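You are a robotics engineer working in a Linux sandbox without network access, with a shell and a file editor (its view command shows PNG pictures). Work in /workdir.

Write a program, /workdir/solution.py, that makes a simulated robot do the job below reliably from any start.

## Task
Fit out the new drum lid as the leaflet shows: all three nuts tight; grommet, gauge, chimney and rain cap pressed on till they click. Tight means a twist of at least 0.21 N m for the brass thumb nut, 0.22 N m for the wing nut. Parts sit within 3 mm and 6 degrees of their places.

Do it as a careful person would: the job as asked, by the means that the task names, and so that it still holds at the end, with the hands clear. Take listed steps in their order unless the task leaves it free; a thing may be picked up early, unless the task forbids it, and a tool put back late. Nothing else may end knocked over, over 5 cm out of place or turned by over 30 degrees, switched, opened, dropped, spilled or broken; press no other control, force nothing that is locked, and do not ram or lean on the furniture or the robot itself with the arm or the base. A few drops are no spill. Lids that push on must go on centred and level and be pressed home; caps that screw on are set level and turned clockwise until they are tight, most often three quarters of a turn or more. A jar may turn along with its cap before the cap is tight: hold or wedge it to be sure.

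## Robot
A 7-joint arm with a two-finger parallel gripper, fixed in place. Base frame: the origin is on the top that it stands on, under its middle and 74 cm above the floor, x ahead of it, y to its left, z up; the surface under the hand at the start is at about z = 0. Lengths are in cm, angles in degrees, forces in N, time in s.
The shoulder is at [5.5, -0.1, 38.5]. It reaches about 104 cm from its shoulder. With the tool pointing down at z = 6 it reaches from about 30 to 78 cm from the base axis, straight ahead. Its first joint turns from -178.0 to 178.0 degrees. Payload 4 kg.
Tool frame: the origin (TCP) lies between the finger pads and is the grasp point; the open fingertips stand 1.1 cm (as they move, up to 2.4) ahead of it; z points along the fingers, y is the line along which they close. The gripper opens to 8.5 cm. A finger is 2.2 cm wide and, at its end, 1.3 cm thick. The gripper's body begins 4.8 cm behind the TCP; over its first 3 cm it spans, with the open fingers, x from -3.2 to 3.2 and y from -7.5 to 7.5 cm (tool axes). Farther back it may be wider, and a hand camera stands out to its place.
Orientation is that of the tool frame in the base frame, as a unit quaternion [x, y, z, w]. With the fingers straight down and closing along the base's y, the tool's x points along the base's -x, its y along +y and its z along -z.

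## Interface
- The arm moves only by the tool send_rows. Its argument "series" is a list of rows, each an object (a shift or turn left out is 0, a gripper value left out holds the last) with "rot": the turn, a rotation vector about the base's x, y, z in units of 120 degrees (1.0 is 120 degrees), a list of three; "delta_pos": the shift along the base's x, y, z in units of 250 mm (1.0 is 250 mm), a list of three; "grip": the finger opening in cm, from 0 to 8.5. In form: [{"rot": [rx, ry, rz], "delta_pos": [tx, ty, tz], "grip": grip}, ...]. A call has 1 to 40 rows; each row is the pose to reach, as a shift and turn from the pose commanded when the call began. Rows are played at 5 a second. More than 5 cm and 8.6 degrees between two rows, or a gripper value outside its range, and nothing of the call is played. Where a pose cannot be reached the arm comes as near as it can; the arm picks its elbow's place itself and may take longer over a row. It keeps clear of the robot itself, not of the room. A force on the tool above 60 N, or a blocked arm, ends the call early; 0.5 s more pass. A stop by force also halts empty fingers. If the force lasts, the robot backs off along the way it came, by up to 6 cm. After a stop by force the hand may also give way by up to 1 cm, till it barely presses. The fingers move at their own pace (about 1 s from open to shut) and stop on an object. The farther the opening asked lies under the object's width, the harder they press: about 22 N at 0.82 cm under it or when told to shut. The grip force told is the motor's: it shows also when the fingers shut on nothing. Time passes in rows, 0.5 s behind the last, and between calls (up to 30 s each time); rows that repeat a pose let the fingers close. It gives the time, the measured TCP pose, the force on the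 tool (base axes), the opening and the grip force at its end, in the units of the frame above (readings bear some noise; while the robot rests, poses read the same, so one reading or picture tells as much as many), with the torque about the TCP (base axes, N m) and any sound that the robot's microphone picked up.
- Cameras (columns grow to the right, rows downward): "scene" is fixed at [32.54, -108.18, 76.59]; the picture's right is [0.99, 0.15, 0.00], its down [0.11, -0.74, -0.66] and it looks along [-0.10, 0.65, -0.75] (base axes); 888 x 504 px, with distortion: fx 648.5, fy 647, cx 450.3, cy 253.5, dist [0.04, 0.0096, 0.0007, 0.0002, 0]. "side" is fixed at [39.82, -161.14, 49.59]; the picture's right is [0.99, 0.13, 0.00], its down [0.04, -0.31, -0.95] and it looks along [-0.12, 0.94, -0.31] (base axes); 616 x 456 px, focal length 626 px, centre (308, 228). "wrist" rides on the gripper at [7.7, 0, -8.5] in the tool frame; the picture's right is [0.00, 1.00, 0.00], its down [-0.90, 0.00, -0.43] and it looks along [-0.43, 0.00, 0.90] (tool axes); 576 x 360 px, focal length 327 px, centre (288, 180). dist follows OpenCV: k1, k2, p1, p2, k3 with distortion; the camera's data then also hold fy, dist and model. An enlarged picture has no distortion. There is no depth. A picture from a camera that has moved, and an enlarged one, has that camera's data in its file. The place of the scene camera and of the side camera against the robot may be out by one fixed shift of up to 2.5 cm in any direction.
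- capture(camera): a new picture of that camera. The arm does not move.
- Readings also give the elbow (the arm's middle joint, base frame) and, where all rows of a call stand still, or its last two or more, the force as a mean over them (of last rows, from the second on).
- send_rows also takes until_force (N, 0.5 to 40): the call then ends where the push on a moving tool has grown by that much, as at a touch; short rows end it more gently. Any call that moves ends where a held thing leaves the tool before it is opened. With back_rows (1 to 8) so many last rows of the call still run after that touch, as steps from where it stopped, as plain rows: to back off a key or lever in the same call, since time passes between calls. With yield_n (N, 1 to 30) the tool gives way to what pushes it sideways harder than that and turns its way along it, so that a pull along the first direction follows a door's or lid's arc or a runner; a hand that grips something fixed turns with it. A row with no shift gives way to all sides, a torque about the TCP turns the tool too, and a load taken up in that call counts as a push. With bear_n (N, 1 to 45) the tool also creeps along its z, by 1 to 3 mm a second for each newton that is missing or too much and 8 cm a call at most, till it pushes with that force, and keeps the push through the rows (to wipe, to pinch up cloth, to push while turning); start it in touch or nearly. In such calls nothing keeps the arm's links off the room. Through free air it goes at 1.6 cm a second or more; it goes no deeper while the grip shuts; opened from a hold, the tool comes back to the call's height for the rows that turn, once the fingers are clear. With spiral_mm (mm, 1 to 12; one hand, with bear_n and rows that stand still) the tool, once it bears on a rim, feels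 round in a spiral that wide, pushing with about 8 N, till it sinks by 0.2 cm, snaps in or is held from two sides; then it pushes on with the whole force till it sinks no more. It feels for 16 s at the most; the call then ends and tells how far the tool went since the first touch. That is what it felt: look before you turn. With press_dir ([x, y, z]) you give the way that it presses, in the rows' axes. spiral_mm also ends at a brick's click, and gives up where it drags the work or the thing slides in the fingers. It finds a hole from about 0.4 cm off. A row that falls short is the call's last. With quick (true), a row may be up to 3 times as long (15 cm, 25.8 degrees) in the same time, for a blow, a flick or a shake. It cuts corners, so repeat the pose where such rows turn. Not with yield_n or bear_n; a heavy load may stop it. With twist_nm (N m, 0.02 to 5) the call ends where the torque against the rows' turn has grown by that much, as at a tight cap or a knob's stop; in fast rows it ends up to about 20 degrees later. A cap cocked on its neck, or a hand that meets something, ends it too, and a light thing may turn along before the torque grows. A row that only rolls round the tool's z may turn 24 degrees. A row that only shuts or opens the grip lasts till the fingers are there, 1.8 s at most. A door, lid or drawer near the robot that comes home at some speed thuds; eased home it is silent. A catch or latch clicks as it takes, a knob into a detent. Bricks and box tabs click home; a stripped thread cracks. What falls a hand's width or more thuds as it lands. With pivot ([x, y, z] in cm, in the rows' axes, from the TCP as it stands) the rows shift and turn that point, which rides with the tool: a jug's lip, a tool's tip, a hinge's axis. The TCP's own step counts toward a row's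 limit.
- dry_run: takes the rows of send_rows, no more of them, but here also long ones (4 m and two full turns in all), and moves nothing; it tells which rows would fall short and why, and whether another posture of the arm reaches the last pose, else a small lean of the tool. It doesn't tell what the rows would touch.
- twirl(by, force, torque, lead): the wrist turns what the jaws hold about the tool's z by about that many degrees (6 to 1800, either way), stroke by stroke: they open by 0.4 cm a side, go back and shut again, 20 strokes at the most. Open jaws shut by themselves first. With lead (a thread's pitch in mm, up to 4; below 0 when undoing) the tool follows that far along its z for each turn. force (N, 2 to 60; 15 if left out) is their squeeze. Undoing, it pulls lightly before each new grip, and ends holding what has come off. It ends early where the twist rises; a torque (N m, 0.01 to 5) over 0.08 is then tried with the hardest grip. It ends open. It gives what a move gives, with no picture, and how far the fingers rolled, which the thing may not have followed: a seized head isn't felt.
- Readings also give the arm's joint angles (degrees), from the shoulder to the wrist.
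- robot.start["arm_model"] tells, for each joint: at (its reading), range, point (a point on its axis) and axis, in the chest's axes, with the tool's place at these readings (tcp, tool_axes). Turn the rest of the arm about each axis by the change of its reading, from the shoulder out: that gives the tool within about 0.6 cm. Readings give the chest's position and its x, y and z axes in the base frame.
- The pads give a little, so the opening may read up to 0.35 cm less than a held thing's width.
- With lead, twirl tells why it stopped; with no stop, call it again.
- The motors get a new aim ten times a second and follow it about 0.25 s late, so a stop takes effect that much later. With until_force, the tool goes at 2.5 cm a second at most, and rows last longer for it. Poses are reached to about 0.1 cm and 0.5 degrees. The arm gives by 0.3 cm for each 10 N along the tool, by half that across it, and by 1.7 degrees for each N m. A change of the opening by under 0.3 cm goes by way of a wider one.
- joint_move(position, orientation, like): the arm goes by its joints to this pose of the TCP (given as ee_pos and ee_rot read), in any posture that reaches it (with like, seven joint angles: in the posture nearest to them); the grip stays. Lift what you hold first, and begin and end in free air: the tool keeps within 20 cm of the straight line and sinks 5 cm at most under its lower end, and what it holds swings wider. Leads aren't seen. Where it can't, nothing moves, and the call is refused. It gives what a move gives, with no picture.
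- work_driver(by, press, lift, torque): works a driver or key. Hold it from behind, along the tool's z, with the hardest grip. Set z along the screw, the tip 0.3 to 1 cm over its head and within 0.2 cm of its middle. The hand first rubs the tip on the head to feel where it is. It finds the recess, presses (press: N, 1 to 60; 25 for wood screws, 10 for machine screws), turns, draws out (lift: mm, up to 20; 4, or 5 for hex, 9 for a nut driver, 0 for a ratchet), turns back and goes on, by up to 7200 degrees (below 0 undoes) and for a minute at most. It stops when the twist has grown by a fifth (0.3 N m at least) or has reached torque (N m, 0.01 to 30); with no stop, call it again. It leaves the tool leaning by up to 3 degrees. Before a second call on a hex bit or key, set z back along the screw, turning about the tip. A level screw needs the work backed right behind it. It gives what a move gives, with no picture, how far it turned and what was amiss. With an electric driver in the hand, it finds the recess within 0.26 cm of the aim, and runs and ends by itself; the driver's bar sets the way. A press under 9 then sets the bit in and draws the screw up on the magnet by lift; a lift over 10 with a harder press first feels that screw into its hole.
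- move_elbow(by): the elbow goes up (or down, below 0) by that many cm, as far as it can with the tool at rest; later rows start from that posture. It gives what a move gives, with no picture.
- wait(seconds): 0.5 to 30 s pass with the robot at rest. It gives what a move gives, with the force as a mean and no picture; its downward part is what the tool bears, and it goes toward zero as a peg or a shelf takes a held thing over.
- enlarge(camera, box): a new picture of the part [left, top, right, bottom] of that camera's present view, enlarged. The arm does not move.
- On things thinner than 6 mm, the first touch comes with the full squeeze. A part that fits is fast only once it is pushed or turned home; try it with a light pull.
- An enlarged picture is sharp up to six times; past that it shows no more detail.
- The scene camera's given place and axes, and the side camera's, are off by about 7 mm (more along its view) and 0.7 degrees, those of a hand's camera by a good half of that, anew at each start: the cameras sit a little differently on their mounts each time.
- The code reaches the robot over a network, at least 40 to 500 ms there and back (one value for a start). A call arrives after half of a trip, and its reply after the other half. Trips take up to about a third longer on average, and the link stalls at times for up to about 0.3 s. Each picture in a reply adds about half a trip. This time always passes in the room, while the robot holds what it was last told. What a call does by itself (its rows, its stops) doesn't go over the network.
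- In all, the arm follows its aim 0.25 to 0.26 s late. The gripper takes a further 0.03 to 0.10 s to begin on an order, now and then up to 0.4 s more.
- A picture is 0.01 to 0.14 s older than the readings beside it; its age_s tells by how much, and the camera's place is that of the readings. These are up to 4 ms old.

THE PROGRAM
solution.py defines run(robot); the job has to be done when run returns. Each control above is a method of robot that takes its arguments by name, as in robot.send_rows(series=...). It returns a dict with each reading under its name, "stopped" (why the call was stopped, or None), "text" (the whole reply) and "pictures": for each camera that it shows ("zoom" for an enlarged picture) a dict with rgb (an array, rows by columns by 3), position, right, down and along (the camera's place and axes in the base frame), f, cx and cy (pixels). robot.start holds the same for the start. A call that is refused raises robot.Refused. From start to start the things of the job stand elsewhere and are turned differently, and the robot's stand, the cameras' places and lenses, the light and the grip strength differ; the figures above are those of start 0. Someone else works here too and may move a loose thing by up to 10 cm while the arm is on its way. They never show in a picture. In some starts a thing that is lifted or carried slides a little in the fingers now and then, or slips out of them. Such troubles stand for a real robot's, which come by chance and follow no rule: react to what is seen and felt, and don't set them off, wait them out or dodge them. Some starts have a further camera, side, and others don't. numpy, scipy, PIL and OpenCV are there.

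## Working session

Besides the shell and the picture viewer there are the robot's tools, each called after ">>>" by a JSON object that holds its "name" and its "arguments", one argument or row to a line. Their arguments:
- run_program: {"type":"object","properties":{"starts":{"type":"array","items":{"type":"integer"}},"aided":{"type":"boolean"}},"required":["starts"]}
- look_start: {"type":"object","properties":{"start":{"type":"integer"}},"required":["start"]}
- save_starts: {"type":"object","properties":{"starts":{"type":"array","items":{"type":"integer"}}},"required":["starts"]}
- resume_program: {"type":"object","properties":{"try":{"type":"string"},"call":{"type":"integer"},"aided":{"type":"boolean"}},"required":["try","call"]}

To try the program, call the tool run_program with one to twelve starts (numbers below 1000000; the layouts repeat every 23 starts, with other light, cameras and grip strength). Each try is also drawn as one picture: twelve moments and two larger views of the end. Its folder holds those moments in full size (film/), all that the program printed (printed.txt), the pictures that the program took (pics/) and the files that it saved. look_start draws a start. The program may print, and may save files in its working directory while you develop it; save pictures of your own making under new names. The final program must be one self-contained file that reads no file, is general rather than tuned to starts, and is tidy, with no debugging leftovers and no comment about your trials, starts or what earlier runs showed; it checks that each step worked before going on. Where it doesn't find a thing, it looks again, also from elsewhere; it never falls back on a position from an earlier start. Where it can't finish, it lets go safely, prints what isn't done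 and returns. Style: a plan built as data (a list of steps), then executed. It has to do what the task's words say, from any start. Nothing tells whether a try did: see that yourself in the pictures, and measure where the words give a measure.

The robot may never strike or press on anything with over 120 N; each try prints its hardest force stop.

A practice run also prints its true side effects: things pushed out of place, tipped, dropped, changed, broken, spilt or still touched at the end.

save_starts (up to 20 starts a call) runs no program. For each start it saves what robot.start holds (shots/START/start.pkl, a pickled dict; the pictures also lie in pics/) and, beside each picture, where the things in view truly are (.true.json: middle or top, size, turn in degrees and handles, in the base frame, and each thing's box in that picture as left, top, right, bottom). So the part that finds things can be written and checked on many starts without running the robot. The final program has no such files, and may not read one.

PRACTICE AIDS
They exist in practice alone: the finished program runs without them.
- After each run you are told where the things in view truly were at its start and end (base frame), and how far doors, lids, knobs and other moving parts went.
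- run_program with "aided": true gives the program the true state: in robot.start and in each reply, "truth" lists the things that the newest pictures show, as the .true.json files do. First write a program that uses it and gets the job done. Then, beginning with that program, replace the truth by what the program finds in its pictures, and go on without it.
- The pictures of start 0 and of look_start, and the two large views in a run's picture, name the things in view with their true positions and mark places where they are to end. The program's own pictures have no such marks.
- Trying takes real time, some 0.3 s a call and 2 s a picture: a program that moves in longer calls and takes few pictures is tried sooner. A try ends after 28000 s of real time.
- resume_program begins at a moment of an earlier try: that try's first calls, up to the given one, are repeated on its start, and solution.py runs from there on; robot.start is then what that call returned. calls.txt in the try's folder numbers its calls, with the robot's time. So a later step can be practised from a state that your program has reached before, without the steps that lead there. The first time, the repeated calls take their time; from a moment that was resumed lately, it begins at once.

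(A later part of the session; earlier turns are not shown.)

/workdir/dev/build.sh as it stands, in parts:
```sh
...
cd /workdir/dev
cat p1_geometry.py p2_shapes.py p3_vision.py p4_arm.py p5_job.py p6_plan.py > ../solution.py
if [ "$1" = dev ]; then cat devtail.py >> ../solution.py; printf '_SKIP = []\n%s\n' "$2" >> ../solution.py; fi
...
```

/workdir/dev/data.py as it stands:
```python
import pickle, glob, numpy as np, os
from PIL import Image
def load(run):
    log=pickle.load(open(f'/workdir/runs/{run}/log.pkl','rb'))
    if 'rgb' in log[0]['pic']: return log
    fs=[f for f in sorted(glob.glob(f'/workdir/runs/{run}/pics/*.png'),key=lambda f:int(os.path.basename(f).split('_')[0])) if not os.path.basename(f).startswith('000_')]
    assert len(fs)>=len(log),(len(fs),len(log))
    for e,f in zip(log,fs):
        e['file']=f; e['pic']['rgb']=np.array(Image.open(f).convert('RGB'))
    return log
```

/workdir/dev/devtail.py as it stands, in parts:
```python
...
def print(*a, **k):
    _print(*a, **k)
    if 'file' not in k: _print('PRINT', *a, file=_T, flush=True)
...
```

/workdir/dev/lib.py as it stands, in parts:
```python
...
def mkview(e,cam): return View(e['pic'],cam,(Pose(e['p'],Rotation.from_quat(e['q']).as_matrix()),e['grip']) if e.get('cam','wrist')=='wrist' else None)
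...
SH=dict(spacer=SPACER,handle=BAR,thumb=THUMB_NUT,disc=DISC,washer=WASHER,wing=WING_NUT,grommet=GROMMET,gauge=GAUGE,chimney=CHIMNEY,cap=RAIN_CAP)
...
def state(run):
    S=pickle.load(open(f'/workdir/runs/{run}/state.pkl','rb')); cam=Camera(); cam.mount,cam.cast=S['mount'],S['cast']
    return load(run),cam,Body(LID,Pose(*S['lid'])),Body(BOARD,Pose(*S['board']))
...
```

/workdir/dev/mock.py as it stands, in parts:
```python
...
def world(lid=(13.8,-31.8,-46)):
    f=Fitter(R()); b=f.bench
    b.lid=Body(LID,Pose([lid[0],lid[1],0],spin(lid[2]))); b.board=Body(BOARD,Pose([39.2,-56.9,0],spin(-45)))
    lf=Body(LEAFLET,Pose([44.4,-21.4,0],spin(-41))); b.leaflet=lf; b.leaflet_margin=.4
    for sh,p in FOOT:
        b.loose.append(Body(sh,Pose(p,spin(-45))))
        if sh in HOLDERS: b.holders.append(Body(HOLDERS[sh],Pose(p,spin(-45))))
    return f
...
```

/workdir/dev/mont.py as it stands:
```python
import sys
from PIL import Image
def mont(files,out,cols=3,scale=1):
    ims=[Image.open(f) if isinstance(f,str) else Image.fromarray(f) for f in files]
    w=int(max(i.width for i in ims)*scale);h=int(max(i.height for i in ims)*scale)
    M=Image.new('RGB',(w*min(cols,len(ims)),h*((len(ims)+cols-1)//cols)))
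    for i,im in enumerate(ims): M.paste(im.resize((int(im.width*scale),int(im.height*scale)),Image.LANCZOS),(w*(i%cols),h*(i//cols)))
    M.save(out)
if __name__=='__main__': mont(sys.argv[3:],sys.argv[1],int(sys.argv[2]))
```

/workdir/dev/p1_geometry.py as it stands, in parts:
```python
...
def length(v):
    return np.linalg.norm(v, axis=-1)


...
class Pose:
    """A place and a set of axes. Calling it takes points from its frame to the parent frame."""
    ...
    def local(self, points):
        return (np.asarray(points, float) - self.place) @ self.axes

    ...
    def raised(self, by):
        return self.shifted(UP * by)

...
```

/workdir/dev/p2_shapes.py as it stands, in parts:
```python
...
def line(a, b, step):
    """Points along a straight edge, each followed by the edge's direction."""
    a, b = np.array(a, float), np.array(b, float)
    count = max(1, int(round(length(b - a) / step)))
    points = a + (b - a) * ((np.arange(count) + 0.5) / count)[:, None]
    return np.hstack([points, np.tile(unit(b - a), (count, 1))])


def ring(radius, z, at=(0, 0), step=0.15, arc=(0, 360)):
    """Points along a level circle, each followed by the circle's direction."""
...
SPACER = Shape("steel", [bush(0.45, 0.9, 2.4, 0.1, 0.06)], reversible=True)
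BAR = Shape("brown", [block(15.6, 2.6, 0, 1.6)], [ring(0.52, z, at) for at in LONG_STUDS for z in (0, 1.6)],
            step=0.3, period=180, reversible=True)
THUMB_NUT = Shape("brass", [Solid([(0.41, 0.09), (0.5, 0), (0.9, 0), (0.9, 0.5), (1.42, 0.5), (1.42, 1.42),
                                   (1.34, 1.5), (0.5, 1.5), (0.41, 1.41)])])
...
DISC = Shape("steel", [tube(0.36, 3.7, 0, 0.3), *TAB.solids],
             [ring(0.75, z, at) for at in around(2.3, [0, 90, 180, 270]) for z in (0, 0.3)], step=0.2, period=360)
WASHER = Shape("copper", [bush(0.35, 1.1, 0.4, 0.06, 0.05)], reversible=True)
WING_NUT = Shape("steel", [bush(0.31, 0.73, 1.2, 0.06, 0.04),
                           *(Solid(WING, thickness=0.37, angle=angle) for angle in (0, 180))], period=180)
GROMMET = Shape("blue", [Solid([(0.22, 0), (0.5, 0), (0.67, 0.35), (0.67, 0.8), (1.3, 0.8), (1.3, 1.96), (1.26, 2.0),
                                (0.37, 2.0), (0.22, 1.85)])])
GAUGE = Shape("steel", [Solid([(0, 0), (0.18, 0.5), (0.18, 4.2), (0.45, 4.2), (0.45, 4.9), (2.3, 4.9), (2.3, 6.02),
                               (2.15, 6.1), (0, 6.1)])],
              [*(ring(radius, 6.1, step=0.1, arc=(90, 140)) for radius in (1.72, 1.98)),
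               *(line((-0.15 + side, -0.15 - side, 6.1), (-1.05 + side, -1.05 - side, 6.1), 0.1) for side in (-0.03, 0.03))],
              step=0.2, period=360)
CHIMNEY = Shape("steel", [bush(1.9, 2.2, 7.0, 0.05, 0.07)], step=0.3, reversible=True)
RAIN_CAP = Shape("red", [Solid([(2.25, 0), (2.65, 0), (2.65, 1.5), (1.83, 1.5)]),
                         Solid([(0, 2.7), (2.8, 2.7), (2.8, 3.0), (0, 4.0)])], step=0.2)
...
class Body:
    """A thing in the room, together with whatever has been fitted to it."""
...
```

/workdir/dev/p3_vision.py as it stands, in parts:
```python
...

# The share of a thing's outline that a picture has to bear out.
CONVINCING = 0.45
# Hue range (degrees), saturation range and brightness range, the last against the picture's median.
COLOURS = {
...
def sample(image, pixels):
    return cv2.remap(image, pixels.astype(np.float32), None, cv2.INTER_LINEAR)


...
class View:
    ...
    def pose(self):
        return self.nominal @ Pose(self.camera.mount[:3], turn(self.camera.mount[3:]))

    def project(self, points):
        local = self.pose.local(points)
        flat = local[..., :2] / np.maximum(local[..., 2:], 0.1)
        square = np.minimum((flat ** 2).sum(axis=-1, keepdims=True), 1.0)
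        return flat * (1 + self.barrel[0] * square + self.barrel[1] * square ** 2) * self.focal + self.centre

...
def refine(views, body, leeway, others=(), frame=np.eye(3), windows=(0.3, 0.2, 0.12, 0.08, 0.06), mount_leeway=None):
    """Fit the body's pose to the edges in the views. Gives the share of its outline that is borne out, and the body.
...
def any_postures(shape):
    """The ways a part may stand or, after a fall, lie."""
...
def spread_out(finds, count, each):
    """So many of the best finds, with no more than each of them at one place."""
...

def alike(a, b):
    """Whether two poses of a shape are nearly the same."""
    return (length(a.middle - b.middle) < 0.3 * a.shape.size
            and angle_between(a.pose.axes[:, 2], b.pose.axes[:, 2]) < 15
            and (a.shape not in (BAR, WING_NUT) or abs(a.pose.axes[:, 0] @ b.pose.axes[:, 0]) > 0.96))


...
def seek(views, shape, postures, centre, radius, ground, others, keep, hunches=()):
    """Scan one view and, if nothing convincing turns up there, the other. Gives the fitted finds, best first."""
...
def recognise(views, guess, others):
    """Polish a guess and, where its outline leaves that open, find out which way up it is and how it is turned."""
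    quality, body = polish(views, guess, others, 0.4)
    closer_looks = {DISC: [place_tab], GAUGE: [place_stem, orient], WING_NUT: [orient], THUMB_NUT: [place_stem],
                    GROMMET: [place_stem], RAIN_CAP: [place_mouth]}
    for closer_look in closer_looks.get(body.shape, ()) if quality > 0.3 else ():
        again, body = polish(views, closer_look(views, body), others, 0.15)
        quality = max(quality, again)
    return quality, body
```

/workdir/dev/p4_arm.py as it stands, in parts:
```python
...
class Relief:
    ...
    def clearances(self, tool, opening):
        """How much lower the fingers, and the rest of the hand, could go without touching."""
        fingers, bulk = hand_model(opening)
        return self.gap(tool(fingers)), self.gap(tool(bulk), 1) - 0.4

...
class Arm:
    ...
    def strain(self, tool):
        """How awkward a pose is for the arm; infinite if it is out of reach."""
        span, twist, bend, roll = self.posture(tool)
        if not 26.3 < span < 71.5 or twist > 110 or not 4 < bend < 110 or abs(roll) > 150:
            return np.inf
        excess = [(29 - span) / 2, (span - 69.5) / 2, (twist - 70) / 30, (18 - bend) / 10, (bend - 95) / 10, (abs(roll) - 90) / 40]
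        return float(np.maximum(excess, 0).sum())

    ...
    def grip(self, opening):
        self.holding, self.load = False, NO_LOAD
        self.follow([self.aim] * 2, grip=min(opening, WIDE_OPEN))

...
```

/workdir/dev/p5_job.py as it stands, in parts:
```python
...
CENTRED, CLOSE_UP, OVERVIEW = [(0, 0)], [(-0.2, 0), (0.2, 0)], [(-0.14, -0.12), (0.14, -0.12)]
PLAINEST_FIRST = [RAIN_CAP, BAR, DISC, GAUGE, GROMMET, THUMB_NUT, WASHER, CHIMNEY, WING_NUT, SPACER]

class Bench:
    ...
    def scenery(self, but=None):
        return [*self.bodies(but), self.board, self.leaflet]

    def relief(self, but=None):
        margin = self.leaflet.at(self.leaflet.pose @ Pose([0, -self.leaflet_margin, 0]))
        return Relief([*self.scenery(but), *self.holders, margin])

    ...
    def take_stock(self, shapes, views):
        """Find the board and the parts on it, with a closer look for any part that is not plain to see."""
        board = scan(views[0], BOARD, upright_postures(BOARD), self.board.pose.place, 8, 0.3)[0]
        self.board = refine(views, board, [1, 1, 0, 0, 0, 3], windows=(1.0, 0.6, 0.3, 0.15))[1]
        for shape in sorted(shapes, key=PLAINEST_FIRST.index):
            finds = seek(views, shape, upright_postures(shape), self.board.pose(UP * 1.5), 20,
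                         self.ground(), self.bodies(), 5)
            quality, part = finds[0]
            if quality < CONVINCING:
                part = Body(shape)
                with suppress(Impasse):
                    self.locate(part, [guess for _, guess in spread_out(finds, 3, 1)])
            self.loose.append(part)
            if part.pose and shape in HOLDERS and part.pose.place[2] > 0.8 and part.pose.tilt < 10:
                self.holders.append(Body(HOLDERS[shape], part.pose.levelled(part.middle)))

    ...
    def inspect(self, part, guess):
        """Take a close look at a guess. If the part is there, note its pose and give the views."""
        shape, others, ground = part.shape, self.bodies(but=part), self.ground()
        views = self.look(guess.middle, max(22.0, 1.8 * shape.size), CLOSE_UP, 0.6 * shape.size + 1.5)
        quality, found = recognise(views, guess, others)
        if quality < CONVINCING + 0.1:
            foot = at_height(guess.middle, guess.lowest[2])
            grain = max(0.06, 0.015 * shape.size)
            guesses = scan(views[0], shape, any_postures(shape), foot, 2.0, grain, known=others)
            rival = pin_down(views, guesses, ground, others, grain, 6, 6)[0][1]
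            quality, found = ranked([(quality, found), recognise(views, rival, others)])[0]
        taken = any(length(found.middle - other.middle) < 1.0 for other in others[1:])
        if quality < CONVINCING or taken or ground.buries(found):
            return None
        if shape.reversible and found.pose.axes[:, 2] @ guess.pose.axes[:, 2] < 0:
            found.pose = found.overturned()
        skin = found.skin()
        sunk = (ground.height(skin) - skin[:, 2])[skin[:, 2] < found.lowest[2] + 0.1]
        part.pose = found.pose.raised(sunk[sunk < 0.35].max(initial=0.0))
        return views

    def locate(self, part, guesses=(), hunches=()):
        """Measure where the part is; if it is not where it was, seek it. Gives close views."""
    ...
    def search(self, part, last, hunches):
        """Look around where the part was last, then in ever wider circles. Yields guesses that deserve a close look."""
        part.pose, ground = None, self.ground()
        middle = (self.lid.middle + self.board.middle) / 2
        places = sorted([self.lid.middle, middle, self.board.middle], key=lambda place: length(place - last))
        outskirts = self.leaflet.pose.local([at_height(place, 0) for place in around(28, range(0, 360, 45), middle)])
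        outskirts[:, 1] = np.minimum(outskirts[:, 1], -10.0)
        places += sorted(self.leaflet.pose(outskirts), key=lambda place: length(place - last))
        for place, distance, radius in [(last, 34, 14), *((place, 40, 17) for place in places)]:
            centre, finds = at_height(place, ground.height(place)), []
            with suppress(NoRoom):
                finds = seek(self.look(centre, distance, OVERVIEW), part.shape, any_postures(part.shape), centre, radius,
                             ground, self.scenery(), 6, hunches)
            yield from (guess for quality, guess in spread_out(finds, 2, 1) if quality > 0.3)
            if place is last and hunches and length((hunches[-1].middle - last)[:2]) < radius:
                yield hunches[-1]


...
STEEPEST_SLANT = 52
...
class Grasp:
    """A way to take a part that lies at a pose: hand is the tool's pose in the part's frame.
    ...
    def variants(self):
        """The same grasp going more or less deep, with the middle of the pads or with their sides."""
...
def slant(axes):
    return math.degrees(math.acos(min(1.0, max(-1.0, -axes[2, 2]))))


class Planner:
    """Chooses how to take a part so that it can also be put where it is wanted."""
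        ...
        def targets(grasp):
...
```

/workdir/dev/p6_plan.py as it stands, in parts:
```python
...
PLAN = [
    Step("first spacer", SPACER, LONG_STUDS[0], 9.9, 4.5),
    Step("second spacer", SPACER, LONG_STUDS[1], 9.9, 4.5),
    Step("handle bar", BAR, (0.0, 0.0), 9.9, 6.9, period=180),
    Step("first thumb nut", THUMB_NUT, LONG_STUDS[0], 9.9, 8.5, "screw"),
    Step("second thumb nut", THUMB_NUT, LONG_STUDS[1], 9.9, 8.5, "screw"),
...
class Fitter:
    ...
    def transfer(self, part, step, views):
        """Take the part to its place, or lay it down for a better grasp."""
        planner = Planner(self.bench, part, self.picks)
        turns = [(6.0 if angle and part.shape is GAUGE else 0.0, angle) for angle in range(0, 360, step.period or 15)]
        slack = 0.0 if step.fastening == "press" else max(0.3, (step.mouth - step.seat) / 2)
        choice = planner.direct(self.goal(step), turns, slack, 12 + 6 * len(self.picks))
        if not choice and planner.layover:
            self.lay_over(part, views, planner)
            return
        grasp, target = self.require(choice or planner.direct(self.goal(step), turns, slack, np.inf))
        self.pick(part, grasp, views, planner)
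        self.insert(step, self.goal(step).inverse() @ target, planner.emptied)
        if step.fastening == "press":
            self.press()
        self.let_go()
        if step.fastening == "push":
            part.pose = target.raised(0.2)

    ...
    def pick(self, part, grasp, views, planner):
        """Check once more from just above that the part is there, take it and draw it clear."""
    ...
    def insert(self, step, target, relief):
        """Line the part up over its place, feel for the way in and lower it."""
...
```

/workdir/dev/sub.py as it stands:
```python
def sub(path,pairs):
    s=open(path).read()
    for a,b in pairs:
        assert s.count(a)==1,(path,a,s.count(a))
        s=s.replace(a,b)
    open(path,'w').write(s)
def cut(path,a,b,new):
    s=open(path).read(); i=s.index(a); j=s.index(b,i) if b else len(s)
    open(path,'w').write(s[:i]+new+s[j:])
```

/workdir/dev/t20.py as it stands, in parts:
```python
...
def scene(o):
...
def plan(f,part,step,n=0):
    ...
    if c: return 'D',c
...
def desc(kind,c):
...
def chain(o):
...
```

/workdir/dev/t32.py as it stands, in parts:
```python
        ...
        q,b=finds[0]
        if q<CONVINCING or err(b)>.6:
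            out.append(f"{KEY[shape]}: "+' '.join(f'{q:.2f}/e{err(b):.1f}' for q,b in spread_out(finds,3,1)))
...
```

```bash
cd /workdir/dev; export OMP_NUM_THREADS=1; tail -3 /tmp/cap.txt; sed -i 's/^PLAINEST_FIRST = .*/PLAINEST_FIRST = [RAIN_CAP, BAR, DISC, CHIMNEY, GAUGE, GROMMET, THUMB_NUT, WASHER, WING_NUT, SPACER]/' p5_job.py
sed -i 's/if q<CONVINCING or err(b)>.6:/if q<CONVINCING+.08 or err(b)>.6:/' t32.py
(python3 t32.py 022_start{46,47,48,49,50,51} > /tmp/s1.txt 2>&1 &) ; timeout 570 python3 t32.py 022_start{52,53,54,55,57,73} > /tmp/s2.txt 2>&1; sleep 10; cat /tmp/s1.txt /tmp/s2.txt
```

```text
022_start55 | p131 T0 old 0.80 t0 new 0.80 t0 e0.1 3s | p140 T123 old 0.50 t119 new 0.54 t121 e0.2 2s | p143 T87 old 0.18 t92 new 0.19 t90 e0.4 0s | p147 T87 old 0.48 t87 new 0.64 t87 e0.1 3s | p154 T0 old 0.85 t0 new 0.88 t0 e0.1 3s
022_start57 | p184 T0 old 0.76 t0 new 0.75 t0 e0.1 5s | p195 T158 old 0.40 t159 new 0.47 t162 e0.2 5s | !!p195 T158 old 0.56 t7 new 0.55 t7 e0.4 4s | p200 T158 old 0.24 t29 new 0.24 t30 e0.6 0s | p207 T177 old 0.40 t42 new 0.38 t41 e2.0 4s | p209 T177 old 0.33 t0 new 0.65 t177 e0.2 4s | p209 T177 old 0.59 t177 new 0.64 t177 e0.2 5s | p212 T87 old 0.18 t92 new 0.20 t91 e0.3 0s | p212 T87 old 0.42 t85 new 0.60 t87 e0.2 4s
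022_start73 | p247 T0 old 0.04 t0 new 0.04 t0 e2.4 1s | p252 T0 old 0.66 t0 new 0.66 t0 e0.1 5s | p262 T0 old 0.61 t0 new 0.64 t0 e0.1 4s
022_start46 | 7 | 100s | gauge: 0.35/e0.2 0.16/e32.2 0.09/e31.6
022_start47 | 7 | 63s
022_start48 | 7 | 89s | handle: 0.46/e0.2 0.16/e5.2 0.12/e19.5 | chimney: 0.51/e0.1 0.31/e17.4 0.07/e20.7 | gauge: 0.35/e0.2 0.16/e32.1 0.11/e32.1
022_start49 | 7 | 68s | gauge: 0.46/e0.3 0.21/e35.3 0.08/e31.2
022_start50 | 7 | 64s | gauge: 0.50/e0.2 0.15/e13.5 0.13/e12.8
022_start51 | 7 | 61s | chimney: 0.49/e17.4 0.24/e10.5 0.10/e21.5 | gauge: 0.48/e0.4 0.21/e14.0 0.09/e31.8
022_start52 | 7 | 92s | handle: 0.52/e0.1 0.30/e6.7 0.00/e21.8 | gauge: 0.38/e0.2 0.09/e30.3 0.08/e32.4
022_start53 | 7 | 63s | gauge: 0.52/e0.3 0.12/e33.3 0.10/e37.2
022_start54 | 7 | 82s | handle: 0.50/e0.2 0.16/e5.4 0.00/e21.6 | gauge: 0.39/e0.1 0.22/e31.8 0.11/e12.4
022_start55 | 7 | 69s
022_start57 | 7 | 68s | gauge: 0.42/e0.2 0.16/e15.7 0.15/e12.3
022_start73 | 7 | 79s | handle: 0.48/e0.1 0.15/e5.6 0.00/e40.1 | gauge: 0.36/e0.1 0.19/e33.3 0.07/e32.5
```

```bash
cd /workdir/dev; export OMP_NUM_THREADS=1; cat > t33.py <<'EOF'
# wrong shape on close views
from lib import *
seen_key,as_key=sys.argv[1:3]
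class B(Bench):
    def look(s,*a,**k): return s.vs
for run in [f'022_start{s}' for s in (46,48,49,50,51,52,53,55,57,73)]:
    L,cam,lid,board=state(run); F=[f for f in pickle.load(open(f'/workdir/runs/{run}/fits.pkl','rb')) if f['key']==seen_key and f['q']>.5]
    F=[f for f in F if Pose(*f['fit']).place[2]<2 and Pose(*f['fit']).tilt<5][:1]
    for f in F:
        b=B(None); b.lid,b.board=lid,board; b.vs=[mkview(L[j],cam) for j in (f['pic']-1,f['pic'])]
        real=Body(SH[seen_key],Pose(*f['fit'])); out=[]
        for dz in (0,):
            g=Body(SH[as_key],real.pose.raised(real.shape.high[2]-SH[as_key].high[2]+dz)); part=Body(SH[as_key]); t0=time.time()
            q=recognise(b.vs,g,[lid])[0]; r=b.inspect(part,g)
            out.append(f"q {q:.2f} {'ACCEPTED '+str(part.pose.place)+f' t{part.pose.tilt:.0f}' if r else 'rejected'} {time.time()-t0:.0f}s")
        v=b.vs[0]; top=real.pose(ring(1.2,real.shape.high[2])[:,:3]); rgb=sample(v.image,v.project(top)[None])[0]
        print(run,f"true q {f['q']:.2f}",*out,'value/median',round(float(np.median(rgb.max(axis=1)))/v.brightness,2),flush=True)
EOF
(python3 t33.py gauge chimney > /tmp/s1.txt 2>&1 &) ; timeout 570 python3 t33.py chimney gauge > /tmp/s2.txt 2>&1; sleep 5; cat /tmp/s1.txt; echo; cat /tmp/s2.txt
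python3 - <<'EOF'
import sys; sys.path.insert(0,'.')
from lib import *
ims=[]
for s in (46,51,73,48):
    L,cam,lid,board=state(f'022_start{s}'); e=[e for e in L if e['tag']==''][-2]; ims.append(e['pic']['rgb'])
mont(ims,'/tmp/a.png',2,1)
EOF
```

```text
022_start46 true q 0.72 q 0.28 rejected 7s value/median 1.84
022_start48 true q 0.67 q 0.28 rejected 8s value/median 1.71
022_start49 true q 0.63 q 0.30 rejected 7s value/median 1.89
022_start50 true q 0.78 q 0.34 rejected 7s value/median 1.92
022_start51 true q 0.73 q 0.33 rejected 7s value/median 1.88
022_start52 true q 0.68 q 0.31 rejected 6s value/median 1.66
022_start53 true q 0.75 q 0.32 rejected 6s value/median 1.86
022_start57 true q 0.70 q 0.31 rejected 6s value/median 1.85
022_start73 true q 0.74 q 0.29 rejected 9s value/median 1.91

022_start48 true q 0.55 q 0.34 rejected 10s value/median 0.59
022_start49 true q 0.70 q 0.39 rejected 13s value/median 0.59
022_start50 true q 0.76 q 0.39 rejected 11s value/median 0.62
022_start51 true q 0.70 q 0.38 rejected 11s value/median 0.58
022_start53 true q 0.76 q 0.41 rejected 12s value/median 0.62
022_start55 true q 0.75 q 0.40 rejected 12s value/median 0.62
022_start57 true q 0.62 q 0.36 rejected 14s value/median 0.61
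022_start73 true q 0.57 q 0.37 rejected 15s value/median 0.7
```

View /tmp/a.png

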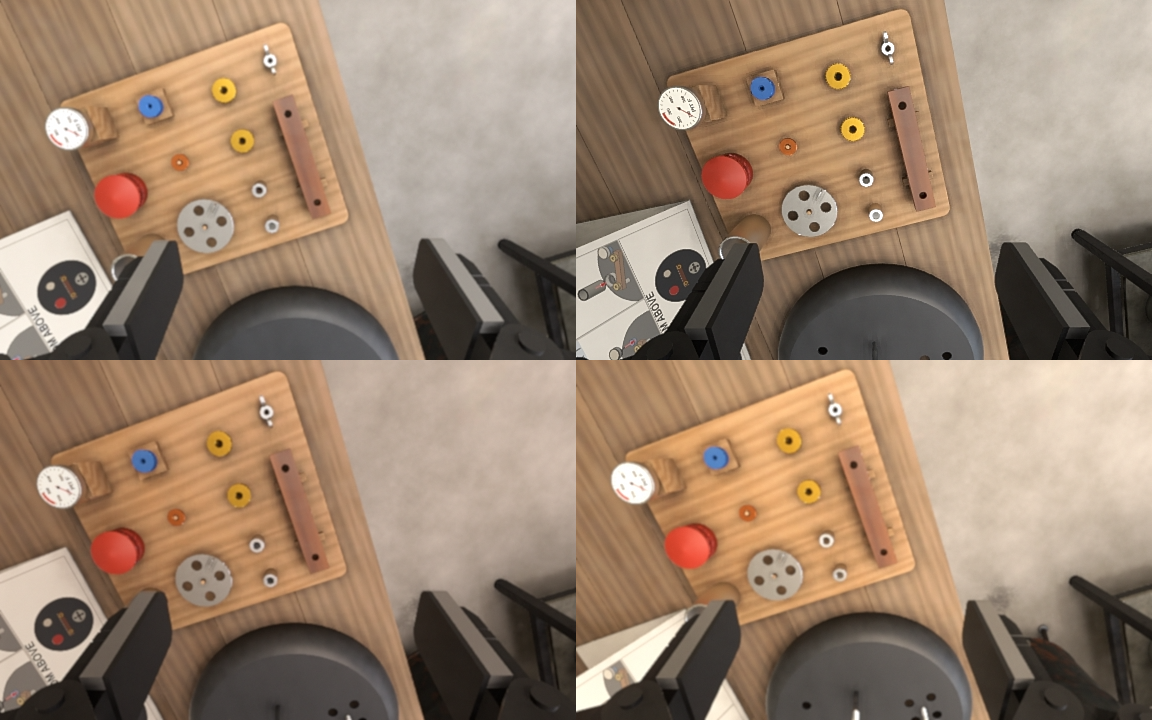

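```bash
cd /workdir/dev; export OMP_NUM_THREADS=1; python3 - <<'EOF'
from sub import *
sub('p5_job.py',[
("[RAIN_CAP, BAR, DISC, CHIMNEY, GAUGE, GROMMET, THUMB_NUT, WASHER, WING_NUT, SPACER]","[RAIN_CAP, BAR, DISC, GAUGE, GROMMET, THUMB_NUT, WASHER, CHIMNEY, WING_NUT, SPACER]"),
("""            if quality < CONVINCING:
                part = Body(shape)
                with suppress(Impasse):
                    self.locate(part, [guess for _, guess in spread_out(finds, 3, 1)])
""","""            if quality < BEYOND_DOUBT:
                part = Body(shape)
                with suppress(Impasse):
                    self.locate(part, promising(finds))
"""),
("        if quality < CONVINCING + 0.1:\n","        if quality < BEYOND_DOUBT:\n"),
("            yield from (guess for quality, guess in spread_out(finds, 2, 1) if quality > 0.3)\n","            yield from promising(finds)\n"),
])
sub('p3_vision.py',[
("""# The share of a thing's outline that a picture has to bear out.
CONVINCING = 0.45
""","""# Shares of a thing's outline that the pictures bear out.
PROMISING, CONVINCING, BEYOND_DOUBT = 0.28, 0.45, 0.55
"""),
("""def alike(a, b):""",'''def promising(finds):
    """The bodies of the best two places among the finds, as far as they deserve a close look."""
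    return [body for quality, body in spread_out(finds, 2, 1) if quality > PROMISING]


def alike(a, b):'''),
("if quality > 0.3 else ():","if quality > PROMISING else ():"),
])
sub('p6_plan.py',[
("""        self.pick(part, grasp, views, planner)
        self.insert(""","""        self.pick(part, grasp, views, planner)
        if not step.stacked:
            self.arm.clicks = 0
        self.insert("""),
])
EOF
awk 'length>120{print FILENAME":"FNR": "length": "$0}' p[1-6]*.py; python3 mock.py 2>&1 | grep -v look | tail -15
```

```text
p2_shapes.py:156: 125:                *(line((-0.15 + side, -0.15 - side, 6.1), (-1.05 + side, -1.05 - side, 6.1), 0.1) for side in (-0.03, 0.03))],
p3_vision.py:298: 121:     """Settle the height of the guesses, which stem from the first view, fit the best few to both views and rank them."""
p4_arm.py:114: 131:         excess = [(29 - span) / 2, (span - 69.5) / 2, (twist - 70) / 30, (18 - bend) / 10, (bend - 95) / 10, (abs(roll) - 90) / 40]
p5_job.py:143: 121:         quality, lid = refine(views, self.lid, [0.4, 0.4, 0, 0, 0, 2], others, windows=(0.6, 0.4, 0.25, 0.15, 0.1, 0.07))
p5_job.py:192: 121:                 finds = seek(self.look(centre, distance, OVERVIEW), part.shape, any_postures(part.shape), centre, radius,
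p5_job.py:225: 124:                  WING_NUT: (0, 20, 32, 90), GROMMET: (49, 90), GAUGE: (66, 90), CHIMNEY: (0, 20, 90), RAIN_CAP: (0, 30, 90)}
p5_job.py:275: 125:         return Grasp(pose, hand, grip, cost + grip.cost + self.arm.strain(tool) + slant(tool.axes) / 15 + 3 * repeats, pinch)
p5_job.py:327: 148:             offers = [(extra + slant(pose.axes @ approach.hand.axes) / 15 + 1.5 * length((pose.axes - approach.pose.axes).ravel()) / 8 ** 0.5, pose)
[42.08 31.44 30.95] [ 5.47 -0.11 38.46] [ 7.62  0.02 -8.31] [[-0.   -0.9  -0.43]
 [ 1.    0.   -0.  ]
 [ 0.   -0.43  0.9 ]]
[ 37.8   21.73  42.72 -91.84]
[ 39.11  20.87  46.5  101.36]
[ 73.2    0.    84.59 -41.14]
[51.57  6.17 37.35 14.22]
Traceback (most recent call last):
  File "/workdir/dev/mock.py", line 26, in <module>
    pl,c=choose(f,part,step); print(step.name,show(f,c),round(time.time()-t0,1))
         ~~~~~~^^^^^^^^^^^^^
  File "/workdir/dev/mock.py", line 16, in choose
    return pl,pl.direct(f.goal(step),turns,0.05 if step.fastening=="press" else .35)
              ~~~~~~~~~^^^^^^^^^^^^^^^^^^^^^^^^^^^^^^^^^^^^^^^^^^^^^^^^^^^^^^^^^^^^^
TypeError: Planner.direct() missing 1 required positional argument: 'limit'
```

```bash
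cd /workdir/dev; cat x_overturn.py; cat t21.py; grep -n "cannot take" /workdir/runs/022_start*/printed.txt
```

```text
def _true_tilt(part):
    T = [t for t in _R[0].truth if _NAMES[part.shape] in t['name']]
    return min(T, key=lambda t: length(np.array(t['centre']) - part.middle)).get('tilt', 0)
def _overturn(f, part):
    h = {THUMB_NUT: 1.0, GROMMET: 1.4, GAUGE: 5.5, WING_NUT: 1.0, RAIN_CAP: 2.3, CHIMNEY: 3.5}[part.shape]; f.picks = []
    for _ in range(5):
        try:
            views = f.bench.locate(part, [part.pose]); tilt = _true_tilt(part)
            if tilt > 150:
                if part.pose.tilt < 90: part.pose = part.pose.flipped(2 * h)
                return
            if abs(part.pose.tilt - tilt) < 30: part.pose = part.pose.flipped(2 * h)
            keep = dict(RESTING_TILTS); RESTING_TILTS[part.shape] = (0, 25, 90)
            try: f.lay_over(part, views)
            finally: RESTING_TILTS.update(keep)
            part.pose = part.pose.flipped(2 * h)
        except Trouble as e:
            print('overturn', e); f.back_off()
def _run(robot):
    f = Fitter(robot); f.bench.survey([s.shape for s in PLAN]); s = f
    _pickle.dump(dict(n=_R[0].n, mount=s.arm.camera.mount, cast=s.arm.camera.cast, lid=_keep(s.bench.lid), board=_keep(s.bench.board)), open('state.pkl', 'wb'))
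    for shape in (THUMB_NUT, GROMMET):
        part = [p for p in f.bench.loose if p.shape is shape][0]; _tag[0] = _NAMES[shape]; _log('=====', _tag[0])
        try:
            _overturn(f, part)
            for heading in (-50, 50):
                recognise(f.bench.look(part.middle, 22, CLOSE_UP, 0.6 * shape.size + 1.5, heading), part, f.bench.bodies(but=part))
        except Impasse as e: print('FAILED', e)
from t20 import *
O=pickle.load(open('landings.pkl','rb'))
for i in map(int,sys.argv[1:]):
    f,part,step=scene(O[i]); pl=Planner(f.bench,part,[]); print('==',i,O[i]['key'],part.pose.axes[2],'spots',np.array(pl.free_spots()).round(0).tolist(),len(pl.grasps))
    rows=[]
    for a in pl.grasps:
        if a.cost==np.inf: continue
        cl=[(min(c:=np.minimum(pl.relief.clearances(g.pose@g.hand,g.opening),pl.emptied.clearances(g.pose@g.hand,g.grip.width))),c) for g in a.variants()]
        m,c=max(cl,key=lambda x:x[0]); rows.append((m,a.pinch,a.grip.width,round(slant(a.hand.axes)),round(slant((a.pose@a.hand).axes)),c,round(a.cost,1)))
    seen=set()
    for r in sorted(rows,key=lambda r:-r[0]):
        k=(r[1],round(r[2],1),r[3]//12)
        if k not in seen: seen.add(k); print('  pinch' if r[1] else '  square',f'w{r[2]:.1f} lean {r[3]} slant {r[4]} clear {r[5]} cost {r[6]}')
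/workdir/runs/022_start49/printed.txt:8:FAILED damper disc a part lies where the hand cannot take it
/workdir/runs/022_start49/printed.txt:11:FAILED gauge a part lies where the hand cannot take it
/workdir/runs/022_start55/printed.txt:10:FAILED grommet a part lies where the hand cannot take it
```

```bash
cd /workdir/dev; export OMP_NUM_THREADS=1; python3 - <<'EOF'
from sub import *
sub('p2_shapes.py',[
("""               *(line((-0.15 + side, -0.15 - side, 6.1), (-1.05 + side, -1.05 - side, 6.1), 0.1) for side in (-0.03, 0.03))],
""","""               *(line((-0.15 + side, -0.15 - side, 6.1), (-1.05 + side, -1.05 - side, 6.1), 0.1)
                 for side in (-0.03, 0.03))],
""")])
sub('p3_vision.py',[
('"""Settle the height of the guesses, which stem from the first view, fit the best few to both views and rank them."""','"""Settle the height of the guesses, which stem from the first view. Fit the best few to both and rank them."""')])
sub('p4_arm.py',[
("        excess = [(29 - span) / 2, (span - 69.5) / 2, (twist - 70) / 30, (18 - bend) / 10, (bend - 95) / 10, (abs(roll) - 90) / 40]\n",
"""        excess = [(29 - span) / 2, (span - 69.5) / 2, (twist - 70) / 30, (18 - bend) / 10, (bend - 95) / 10,
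                  (abs(roll) - 90) / 40]
""")])
sub('p5_job.py',[
("        quality, lid = refine(views, self.lid, [0.4, 0.4, 0, 0, 0, 2], others, windows=(0.6, 0.4, 0.25, 0.15, 0.1, 0.07))\n",
"""        quality, lid = refine(views, self.lid, [0.4, 0.4, 0, 0, 0, 2], others,
                              windows=(0.6, 0.4, 0.25, 0.15, 0.1, 0.07))
"""),
("""                finds = seek(self.look(centre, distance, OVERVIEW), part.shape, any_postures(part.shape), centre, radius,
                             ground, self.scenery(), 6, hunches)
""","""                finds = seek(self.look(centre, distance, OVERVIEW), part.shape, any_postures(part.shape), centre,
                             radius, ground, self.scenery(), 6, hunches)
"""),
("""WING_NUT: (0, 20, 32, 90), GROMMET: (49, 90), GAUGE: (66, 90), CHIMNEY: (0, 20, 90), RAIN_CAP: (0, 30, 90)}""",
"""WING_NUT: (0, 20, 32, 90), GROMMET: (49, 90), GAUGE: (66, 90), CHIMNEY: (0, 20, 90),
                 RAIN_CAP: (0, 30, 90)}"""),
("        return Grasp(pose, hand, grip, cost + grip.cost + self.arm.strain(tool) + slant(tool.axes) / 15 + 3 * repeats, pinch)\n",
"""        cost += grip.cost + self.arm.strain(tool) + slant(tool.axes) / 15 + 3 * repeats
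        return Grasp(pose, hand, grip, cost, pinch)
"""),
("""            offers = [(extra + slant(pose.axes @ approach.hand.axes) / 15 + 1.5 * length((pose.axes - approach.pose.axes).ravel()) / 8 ** 0.5, pose)
                      for extra, pose in (targets(approach) if approach.cost < limit else ())
                      if slant(pose.axes @ approach.hand.axes) < STEEPEST_SLANT]
""","""            offers = []
            for extra, pose in targets(approach) if approach.cost < limit else ():
                steepness = slant(pose.axes @ approach.hand.axes)
                if steepness < STEEPEST_SLANT:
                    turning = length((pose.axes - approach.pose.axes).ravel())
                    offers.append((extra + steepness / 15 + 0.53 * turning, pose))
"""),
])
EOF
cat > t34.py <<'EOF'
# normal picks, and the "cannot take" cases of run 022
from t20 import *
f=world()
for step in PLAN:
    part=[p for p in f.bench.loose if p.shape is step.shape][0]; t0=time.time()
    kind,c=plan(f,part,step); print(step.name,desc(kind,c),'shallow',c[0].shallow,c[0].hand.place,f'{time.time()-t0:.1f}s')
    f.bench.loose.remove(part); part.pose=Pose([*step.spot,step.seat]); f.bench.lid.fitted.append(part)
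for run,name,key in (('022_start49','damper disc','disc'),('022_start49','gauge','gauge'),('022_start55','grommet','grommet')):
    L,cam,lid,board=state(run); F=[x for x in pickle.load(open(f'/workdir/runs/{run}/fits.pkl','rb')) if x['tag']==name and x['q']>.45][-1]
    lf=[t for e in L for t in tru(e,'leaflet')][0]
    o=dict(step=name,lid=(lid.pose.place,lid.pose.axes),board=(board.pose.place,board.pose.axes),leaflet=lf,place=F['fit'][0],axes=F['fit'][1])
    t0=time.time(); print(run,name,F['fit'][0],Pose(*F['fit']).tilt,chain(o),f'{time.time()-t0:.0f}s')
EOF
(timeout 560 python3 t20.py > /tmp/s1.txt 2>&1 &); python3 t34.py
```

```text
first spacer D w1.8 s8/8 c0.5 shallow False [ 0.25 -0.15  3.47] 3.2s
second spacer D w1.8 s0/0 c0.0 shallow False [0.   0.   3.49] 1.4s
handle bar D w2.6 s4/4 c0.3 shallow False [0.12 0.   2.55] 0.3s
first thumb nut D w2.9 s4/4 c0.3 shallow False [-0.03 -0.12  2.69] 1.3s
second thumb nut D w2.9 s12/12 c0.9 shallow False [-0.35 -0.09  2.65] 0.9s
damper disc D w7.4 s0/0 c0.0 shallow False [0.   0.   1.28] 0.6s
washer D w2.2 s0/0 c0.0 shallow False [0.   0.   2.23] 1.0s
wing nut D w1.4 s16/16 c2.4 shallow False [-0.55  0.    2.7 ] 0.5s
grommet D w2.6 s12/12 c1.8 shallow False [-0.2   0.35  3.31] 1.6s
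gauge D w4.6 s8/8 c0.5 shallow False [-0.17 -0.1   6.93] 1.4s
chimney D w4.4 s8/8 c0.5 shallow False [ 0.13 -0.03  5.96] 3.3s
rain cap D w5.6 s8/8 c0.5 shallow False [ 0.06 -0.03  2.75] 2.1s
022_start49 damper disc [ 29.87 -48.53   0.82] 0.0 (True, ['L w7.4 s0/0 c0.9 ->t0', 'D w7.4 s0/0 c1.8']) 18s
022_start49 gauge [ 48.28 -36.92  -0.14] 65.14314540371285 (False, ['NONE']) 11s
022_start55 grommet [ 41.54 -47.11   2.92] 180.0 (True, ['L w2.6 s24/24 c5.7 ->t180', 'L w2.6 s48/42 c6.4 ->t90', 'D w2.6 s48/42 c7.3']) 21s
```

```bash
cd /workdir/dev; export OMP_NUM_THREADS=1; cat > t35.py <<'EOF'
from t20 import *
run,name='022_start49','gauge'
L,cam,lid,board=state(run); F=[x for x in pickle.load(open(f'/workdir/runs/{run}/fits.pkl','rb')) if x['tag']==name and x['q']>.45][-1]
lf=[t for e in L for t in tru(e,'leaflet')][0]
o=dict(step=name,lid=(lid.pose.place,lid.pose.axes),board=(board.pose.place,board.pose.axes),leaflet=lf,place=F['fit'][0],axes=F['fit'][1])
f,part,step=scene(o); pl=Planner(f.bench,part,[]); print(f.bench.leaflet.pose.local(part.pose([[0,0,0],[0,0,5.5]])),len(pl.grasps))
rows=[]
for a in pl.grasps:
    if a.cost==np.inf: continue
    cl=[(min(c:=np.minimum(pl.relief.clearances(g.pose@g.hand,g.opening),pl.emptied.clearances(g.pose@g.hand,g.grip.width))),c) for g in a.variants()]
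    m,c=max(cl,key=lambda x:x[0]); rows.append((m,a.pinch,a.grip.width,round(slant(a.hand.axes)),round(slant((a.pose@a.hand).axes)),c,round(a.cost,1)))
seen=set()
for r in sorted(rows,key=lambda r:-r[0]):
    k=(r[1],round(r[2],1),r[3]//24)
    if k not in seen: seen.add(k); print('  pinch' if r[1] else '  square',f'w{r[2]:.1f} lean {r[3]} slant {r[4]} clear {r[5]} cost {r[6]}')
mont([L[F['pic']]['pic']['rgb'],L[F['pic']-2]['pic']['rgb']],'/tmp/a.png',2,1)
EOF
python3 t35.py | head -20; cat /tmp/s1.txt | cut -c1-170
```

```text
[[ 14.44  -9.64   0.03]
 [ 19.09 -11.44   2.34]] 398
  pinch w6.3 lean 62 slant 8 clear [-1.27 -0.96] cost 11.0
  square w4.6 lean 48 slant 21 clear [-2.06 -1.13] cost 2.6
  pinch w6.4 lean 65 slant 8 clear [-2.88 -2.75] cost 6.7
  square w4.6 lean 72 slant 16 clear [-2.36 -3.4 ] cost 2.2
  pinch w4.9 lean 65 slant 0 clear [-3.36 -3.63] cost 16.8
  pinch w3.5 lean 49 slant 16 clear [-2.05 -4.1 ] cost 7.2
  square w0.4 lean 42 slant 26 clear [-2.38 -4.12] cost 5.3
  square w0.4 lean 54 slant 17 clear [-3.62 -4.28] cost 4.3
  pinch w6.3 lean 76 slant 24 clear [-4.36 -4.58] cost 12.1
  square w0.4 lean 72 slant 16 clear [-3.48 -4.9 ] cost 4.2
  pinch w4.9 lean 46 slant 32 clear [-5.16 -4.85] cost 18.9
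  pinch w5.0 lean 83 slant 24 clear [-4.39 -5.18] cost 19.5
  pinch w6.4 lean 74 slant 48 clear [-3.46 -5.92] cost 10.6
  pinch w5.0 lean 71 slant 8 clear [-4.5  -6.15] cost 17.3
  pinch w3.5 lean 73 slant 8 clear [-3.68 -6.42] cost 24.3
  pinch w4.9 lean 77 slant 16 clear [-3.47 -9.55] cost 18.0
  square w4.6 lean 96 slant 34 clear [ -5.86 -14.58] cost 4.1
  square w0.4 lean 96 slant 34 clear [ -4.77 -17.49] cost 6.4
44 | start2 | cap | [ 33.9 -41.1   3.1] | t64 | OK  | L w5.6 s34/30 c2.3 ->t0 | D w5.6 s12/12 c0.8 | 5s
67 | start3 | cap | [ 35.9 -36.3   1.8] | t158 | OK  | L w5.6 s20/48 c5.1 ->t90 | D w5.6 s48/42 c4.4 | 3s
68 | start3 | cap | [ 43.1 -50.    3.5] | t87 | OK  | D w5.6 s39/48 c4.4 | 1s
69 | start3 | cap | [ 14.7 -23.2  12.7] | t18 | OK  | D w5.6 s9/12 c1.4 | 1s
93 | start5 | cap | [ 41.1 -34.4   1.9] | t176 | OK  | L w5.6 s41/48 c4.9 ->t90 | D w5.6 s48/42 c4.4 | 4s
127 | start9 | cap | [ 40.  -33.9   2.1] | t163 | OK  | L w5.6 s12/12 c4.2 ->t163 | L w5.6 s43/30 c4.7 ->t90 | D w5.6 s48/42 c4.2 | 6s
42 | start2 | chimney | [ 38.3 -33.6   2.2] | t90 | OK  | Lp w7.0 s0/0 c6.9 ->t90 | D w4.4 s42/48 c4.6 | 5s
43 | start2 | chimney | [ 29.8 -63.7   3.2] | t90 | OK  | D w4.4 s41/48 c5.9 | 1s
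78 | start4 | chimney | [ 40.  -35.3   2.4] | t93 | OK  | L w4.4 s31/46 c6.6 ->t20 | D w4.4 s8/8 c0.5 | 6s
90 | start5 | chimney | [ 24.9 -24.6   6.7] | t90 | OK  | L w4.4 s42/48 c5.1 ->t0 | D w4.4 s20/20 c2.0 | 10s
91 | start5 | chimney | [ 38.7 -55.1   3.1] | t90 | OK  | L w4.4 s18/52 c1.4 ->t20 | D w4.4 s8/8 c0.5 | 5s
92 | start5 | chimney | [ 20.6 -58.2   3.1] | t89 | OK  | D w4.4 s41/48 c4.7 | 2s
107 | start7 | chimney | [ 39.4 -30.7   2.1] | t90 | OK  | Lp w7.0 s0/0 c6.1 ->t90 | D w4.4 s42/48 c4.6 | 5s
116 | start8 | chimney | [ 16.  -23.2   8.6] | t18 | OK  | D w4.4 s7/25 c0.5 | 1s
126 | start9 | chimney | [ 15.4 -21.1   8.7] | t21 | OK  | D w4.4 s9/30 c1.0 | 1s
75 | start4 | disc | [ 28.1 -47.8   1.4] | t15 | OK  | D w7.4 s7/8 c3.3 | 1s
112 | start8 | disc | [ 36.5 -49.8   3.2] | t32 | OK  | D w7.4 s16/25 c5.8 | 1s
10 | start0 | gauge | [ 50.8 -50.3   2.2] | t66 | OK  | Lp w4.9 s0/0 c46.4 ->t66 | D w4.6 s18/48 c1.7 | 9s
```

View /tmp/a.png

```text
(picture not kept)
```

```bash
cd /workdir/dev; export OMP_NUM_THREADS=1; tail -n +19 /tmp/s1.txt | cut -c1-190; python3 t15.py 022 48,50,51,52,54,55,73 gauge | cut -c1-250
```

```text
22 | start1 | gauge | [ 46.7 -43.3   4.1] | t179 | OK  | L w0.4 s1/1 c3.8 ->t179 | L w0.4 s48/42 c7.5 ->t90 | D w4.6 s42/48 c4.0 | 9s
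55 | start23 | gauge | [ 40.6 -34.7   3. ] | t179 | OK  | L w0.4 s1/1 c2.1 ->t179 | L w4.6 s47/42 c7.2 ->t90 | D w4.6 s42/48 c4.0 | 9s
99 | start6 | gauge | [ 58.4 -51.    2.9] | t180 | OK  | L w0.4 s12/12 c2.8 ->t180 | L w0.4 s48/42 c5.2 ->t90 | D w4.6 s42/48 c3.7 | 5s
40 | start2 | grommet | [ 39.  -50.2   2.1] | t90 | OK  | Lp w2.8 s8/48 c7.3 ->t49 | D w2.6 s45/4 c3.1 | 3s
41 | start2 | grommet | [ 23.7 -58.6   2.2] | t90 | OK  | L w2.6 s0/41 c0.9 ->t49 | D w2.6 s37/12 c3.3 | 3s
114 | start8 | grommet | [ 39.  -48.3   2. ] | t50 | OK  | L w2.6 s16/17 c1.1 ->t49 | D w2.6 s37/12 c3.3 | 5s
115 | start8 | grommet | [ 37.9 -61.2   2.1] | t89 | OK  | L w2.6 s1/41 c0.0 ->t49 | D w2.6 s37/12 c2.5 | 3s
125 | start9 | grommet | [ 30.7 -37.3   1. ] | t49 | OK  | Lp w2.6 s0/0 c10.1 ->t49 | D w2.6 s45/4 c3.1 | 7s
120 | start9 | handle | [ 25.9 -57.    2.5] | t10 | OK  | D w2.6 s2/8 c0.2 | 0s
5 | start0 | spacer | [  9.8 -27.5   5.7] | t0 | BAD | NONE | 17s
26 | start11 | spacer | [ 11.5 -24.    5.3] | t90 | OK  | L w1.8 s15/0 c6.5 ->t90 | D w1.8 s42/48 c6.0 | 3s
94 | start6 | spacer | [ 25.7 -46.6   0.8] | t90 | OK  | Lp w2.4 s0/0 c8.3 ->t90 | D w1.8 s42/48 c4.8 | 9s
111 | start8 | thumb | [ 26.9 -48.6   1. ] | t14 | OK  | D w2.9 s10/4 c1.6 | 1s
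28 | start11 | washer | [  8.5 -38.1   6.6] | t39 | OK  | D w2.2 s39/0 c3.4 | 2s
85 | start5 | washer | [ 17.1 -42.6   5.4] | t90 | OK  | L w2.2 s16/44 c2.4 ->t40 | D w2.2 s0/0 c0.9 | 2s
86 | start5 | washer | [ 26.9 -61.1   1.7] | t32 | OK  | L w2.2 s7/25 c3.0 ->t0 | D w2.2 s8/8 c3.7 | 9s
39 | start2 | wing | [  7.9 -42.6   5.7] | t100 | OK  | Lp w3.5 s24/47 c18.3 ->t32 | D w1.4 s0/0 c0.0 | 2s
53 | start23 | wing | [ 22.1 -51.1   0.6] | t92 | OK  | Lp w3.7 s16/44 c12.4 ->t32 | D w1.4 s0/0 c0.0 | 1s
87 | start5 | wing | [ 10.  -40.6   5.3] | t96 | OK  | Lp w3.2 s8/6 c11.3 ->t90 | Lp w3.7 s32/43 c12.7 ->t20 | D w1.4 s0/0 c0.0 | 3s
124 | start9 | wing | [ 28.3 -60.7   2.1] | t7 | OK  | D w3.8 s7/0 c2.0 | 0s
0 start48 pic 174 of 174 n 37 gauge the part was not found | true [59.0, -36.8, 1.3] 66 | gauge q 0.11 [ 31.83 -82.35  -1.21] tilt 0.0 yaw -167.3 | true-est [27.17 45.55 -0.54] tilt 66 yaw -
1 start51 pic 170 of 170 n 39 gauge the part was not found | true [43.1, -36.3, 3.7] 133 | gauge q 0.21 [  6.69 -35.35   0.41] tilt 33.2 yaw -49.5 | true-est [35.09  0.08  0.73] tilt 133 yaw 
2 start52 pic 157 of 157 n 37 gauge the part was not found | true [59.3, -37.9, 1.3] 66 | gauge q 0.15 [ 28.99 -84.18  -0.6 ] tilt 69.8 yaw 52.7 | true-est [28.71 43.91  0.84] tilt 66 yaw -2
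3 start54 pic 201 of 201 n 45 gauge the part was not found | true [65.3, -41.3, 1.3] 66 | gauge q 0.12 [ 28.56 -83.65   5.7 ] tilt 137.2 yaw -155.9 | true-est [34.85 41.5  -2.16] tilt 66 yaw
4 start73 pic 225 of 225 n 53 gauge the part was not found | true [47.7, -42.0, 3.7] 158 | gauge q 0.28 [-1.59 -7.26  9.52] tilt 132.9 yaw 85.6 | true-est [ 49.28 -32.5   -3.74] tilt 158 yaw 
```

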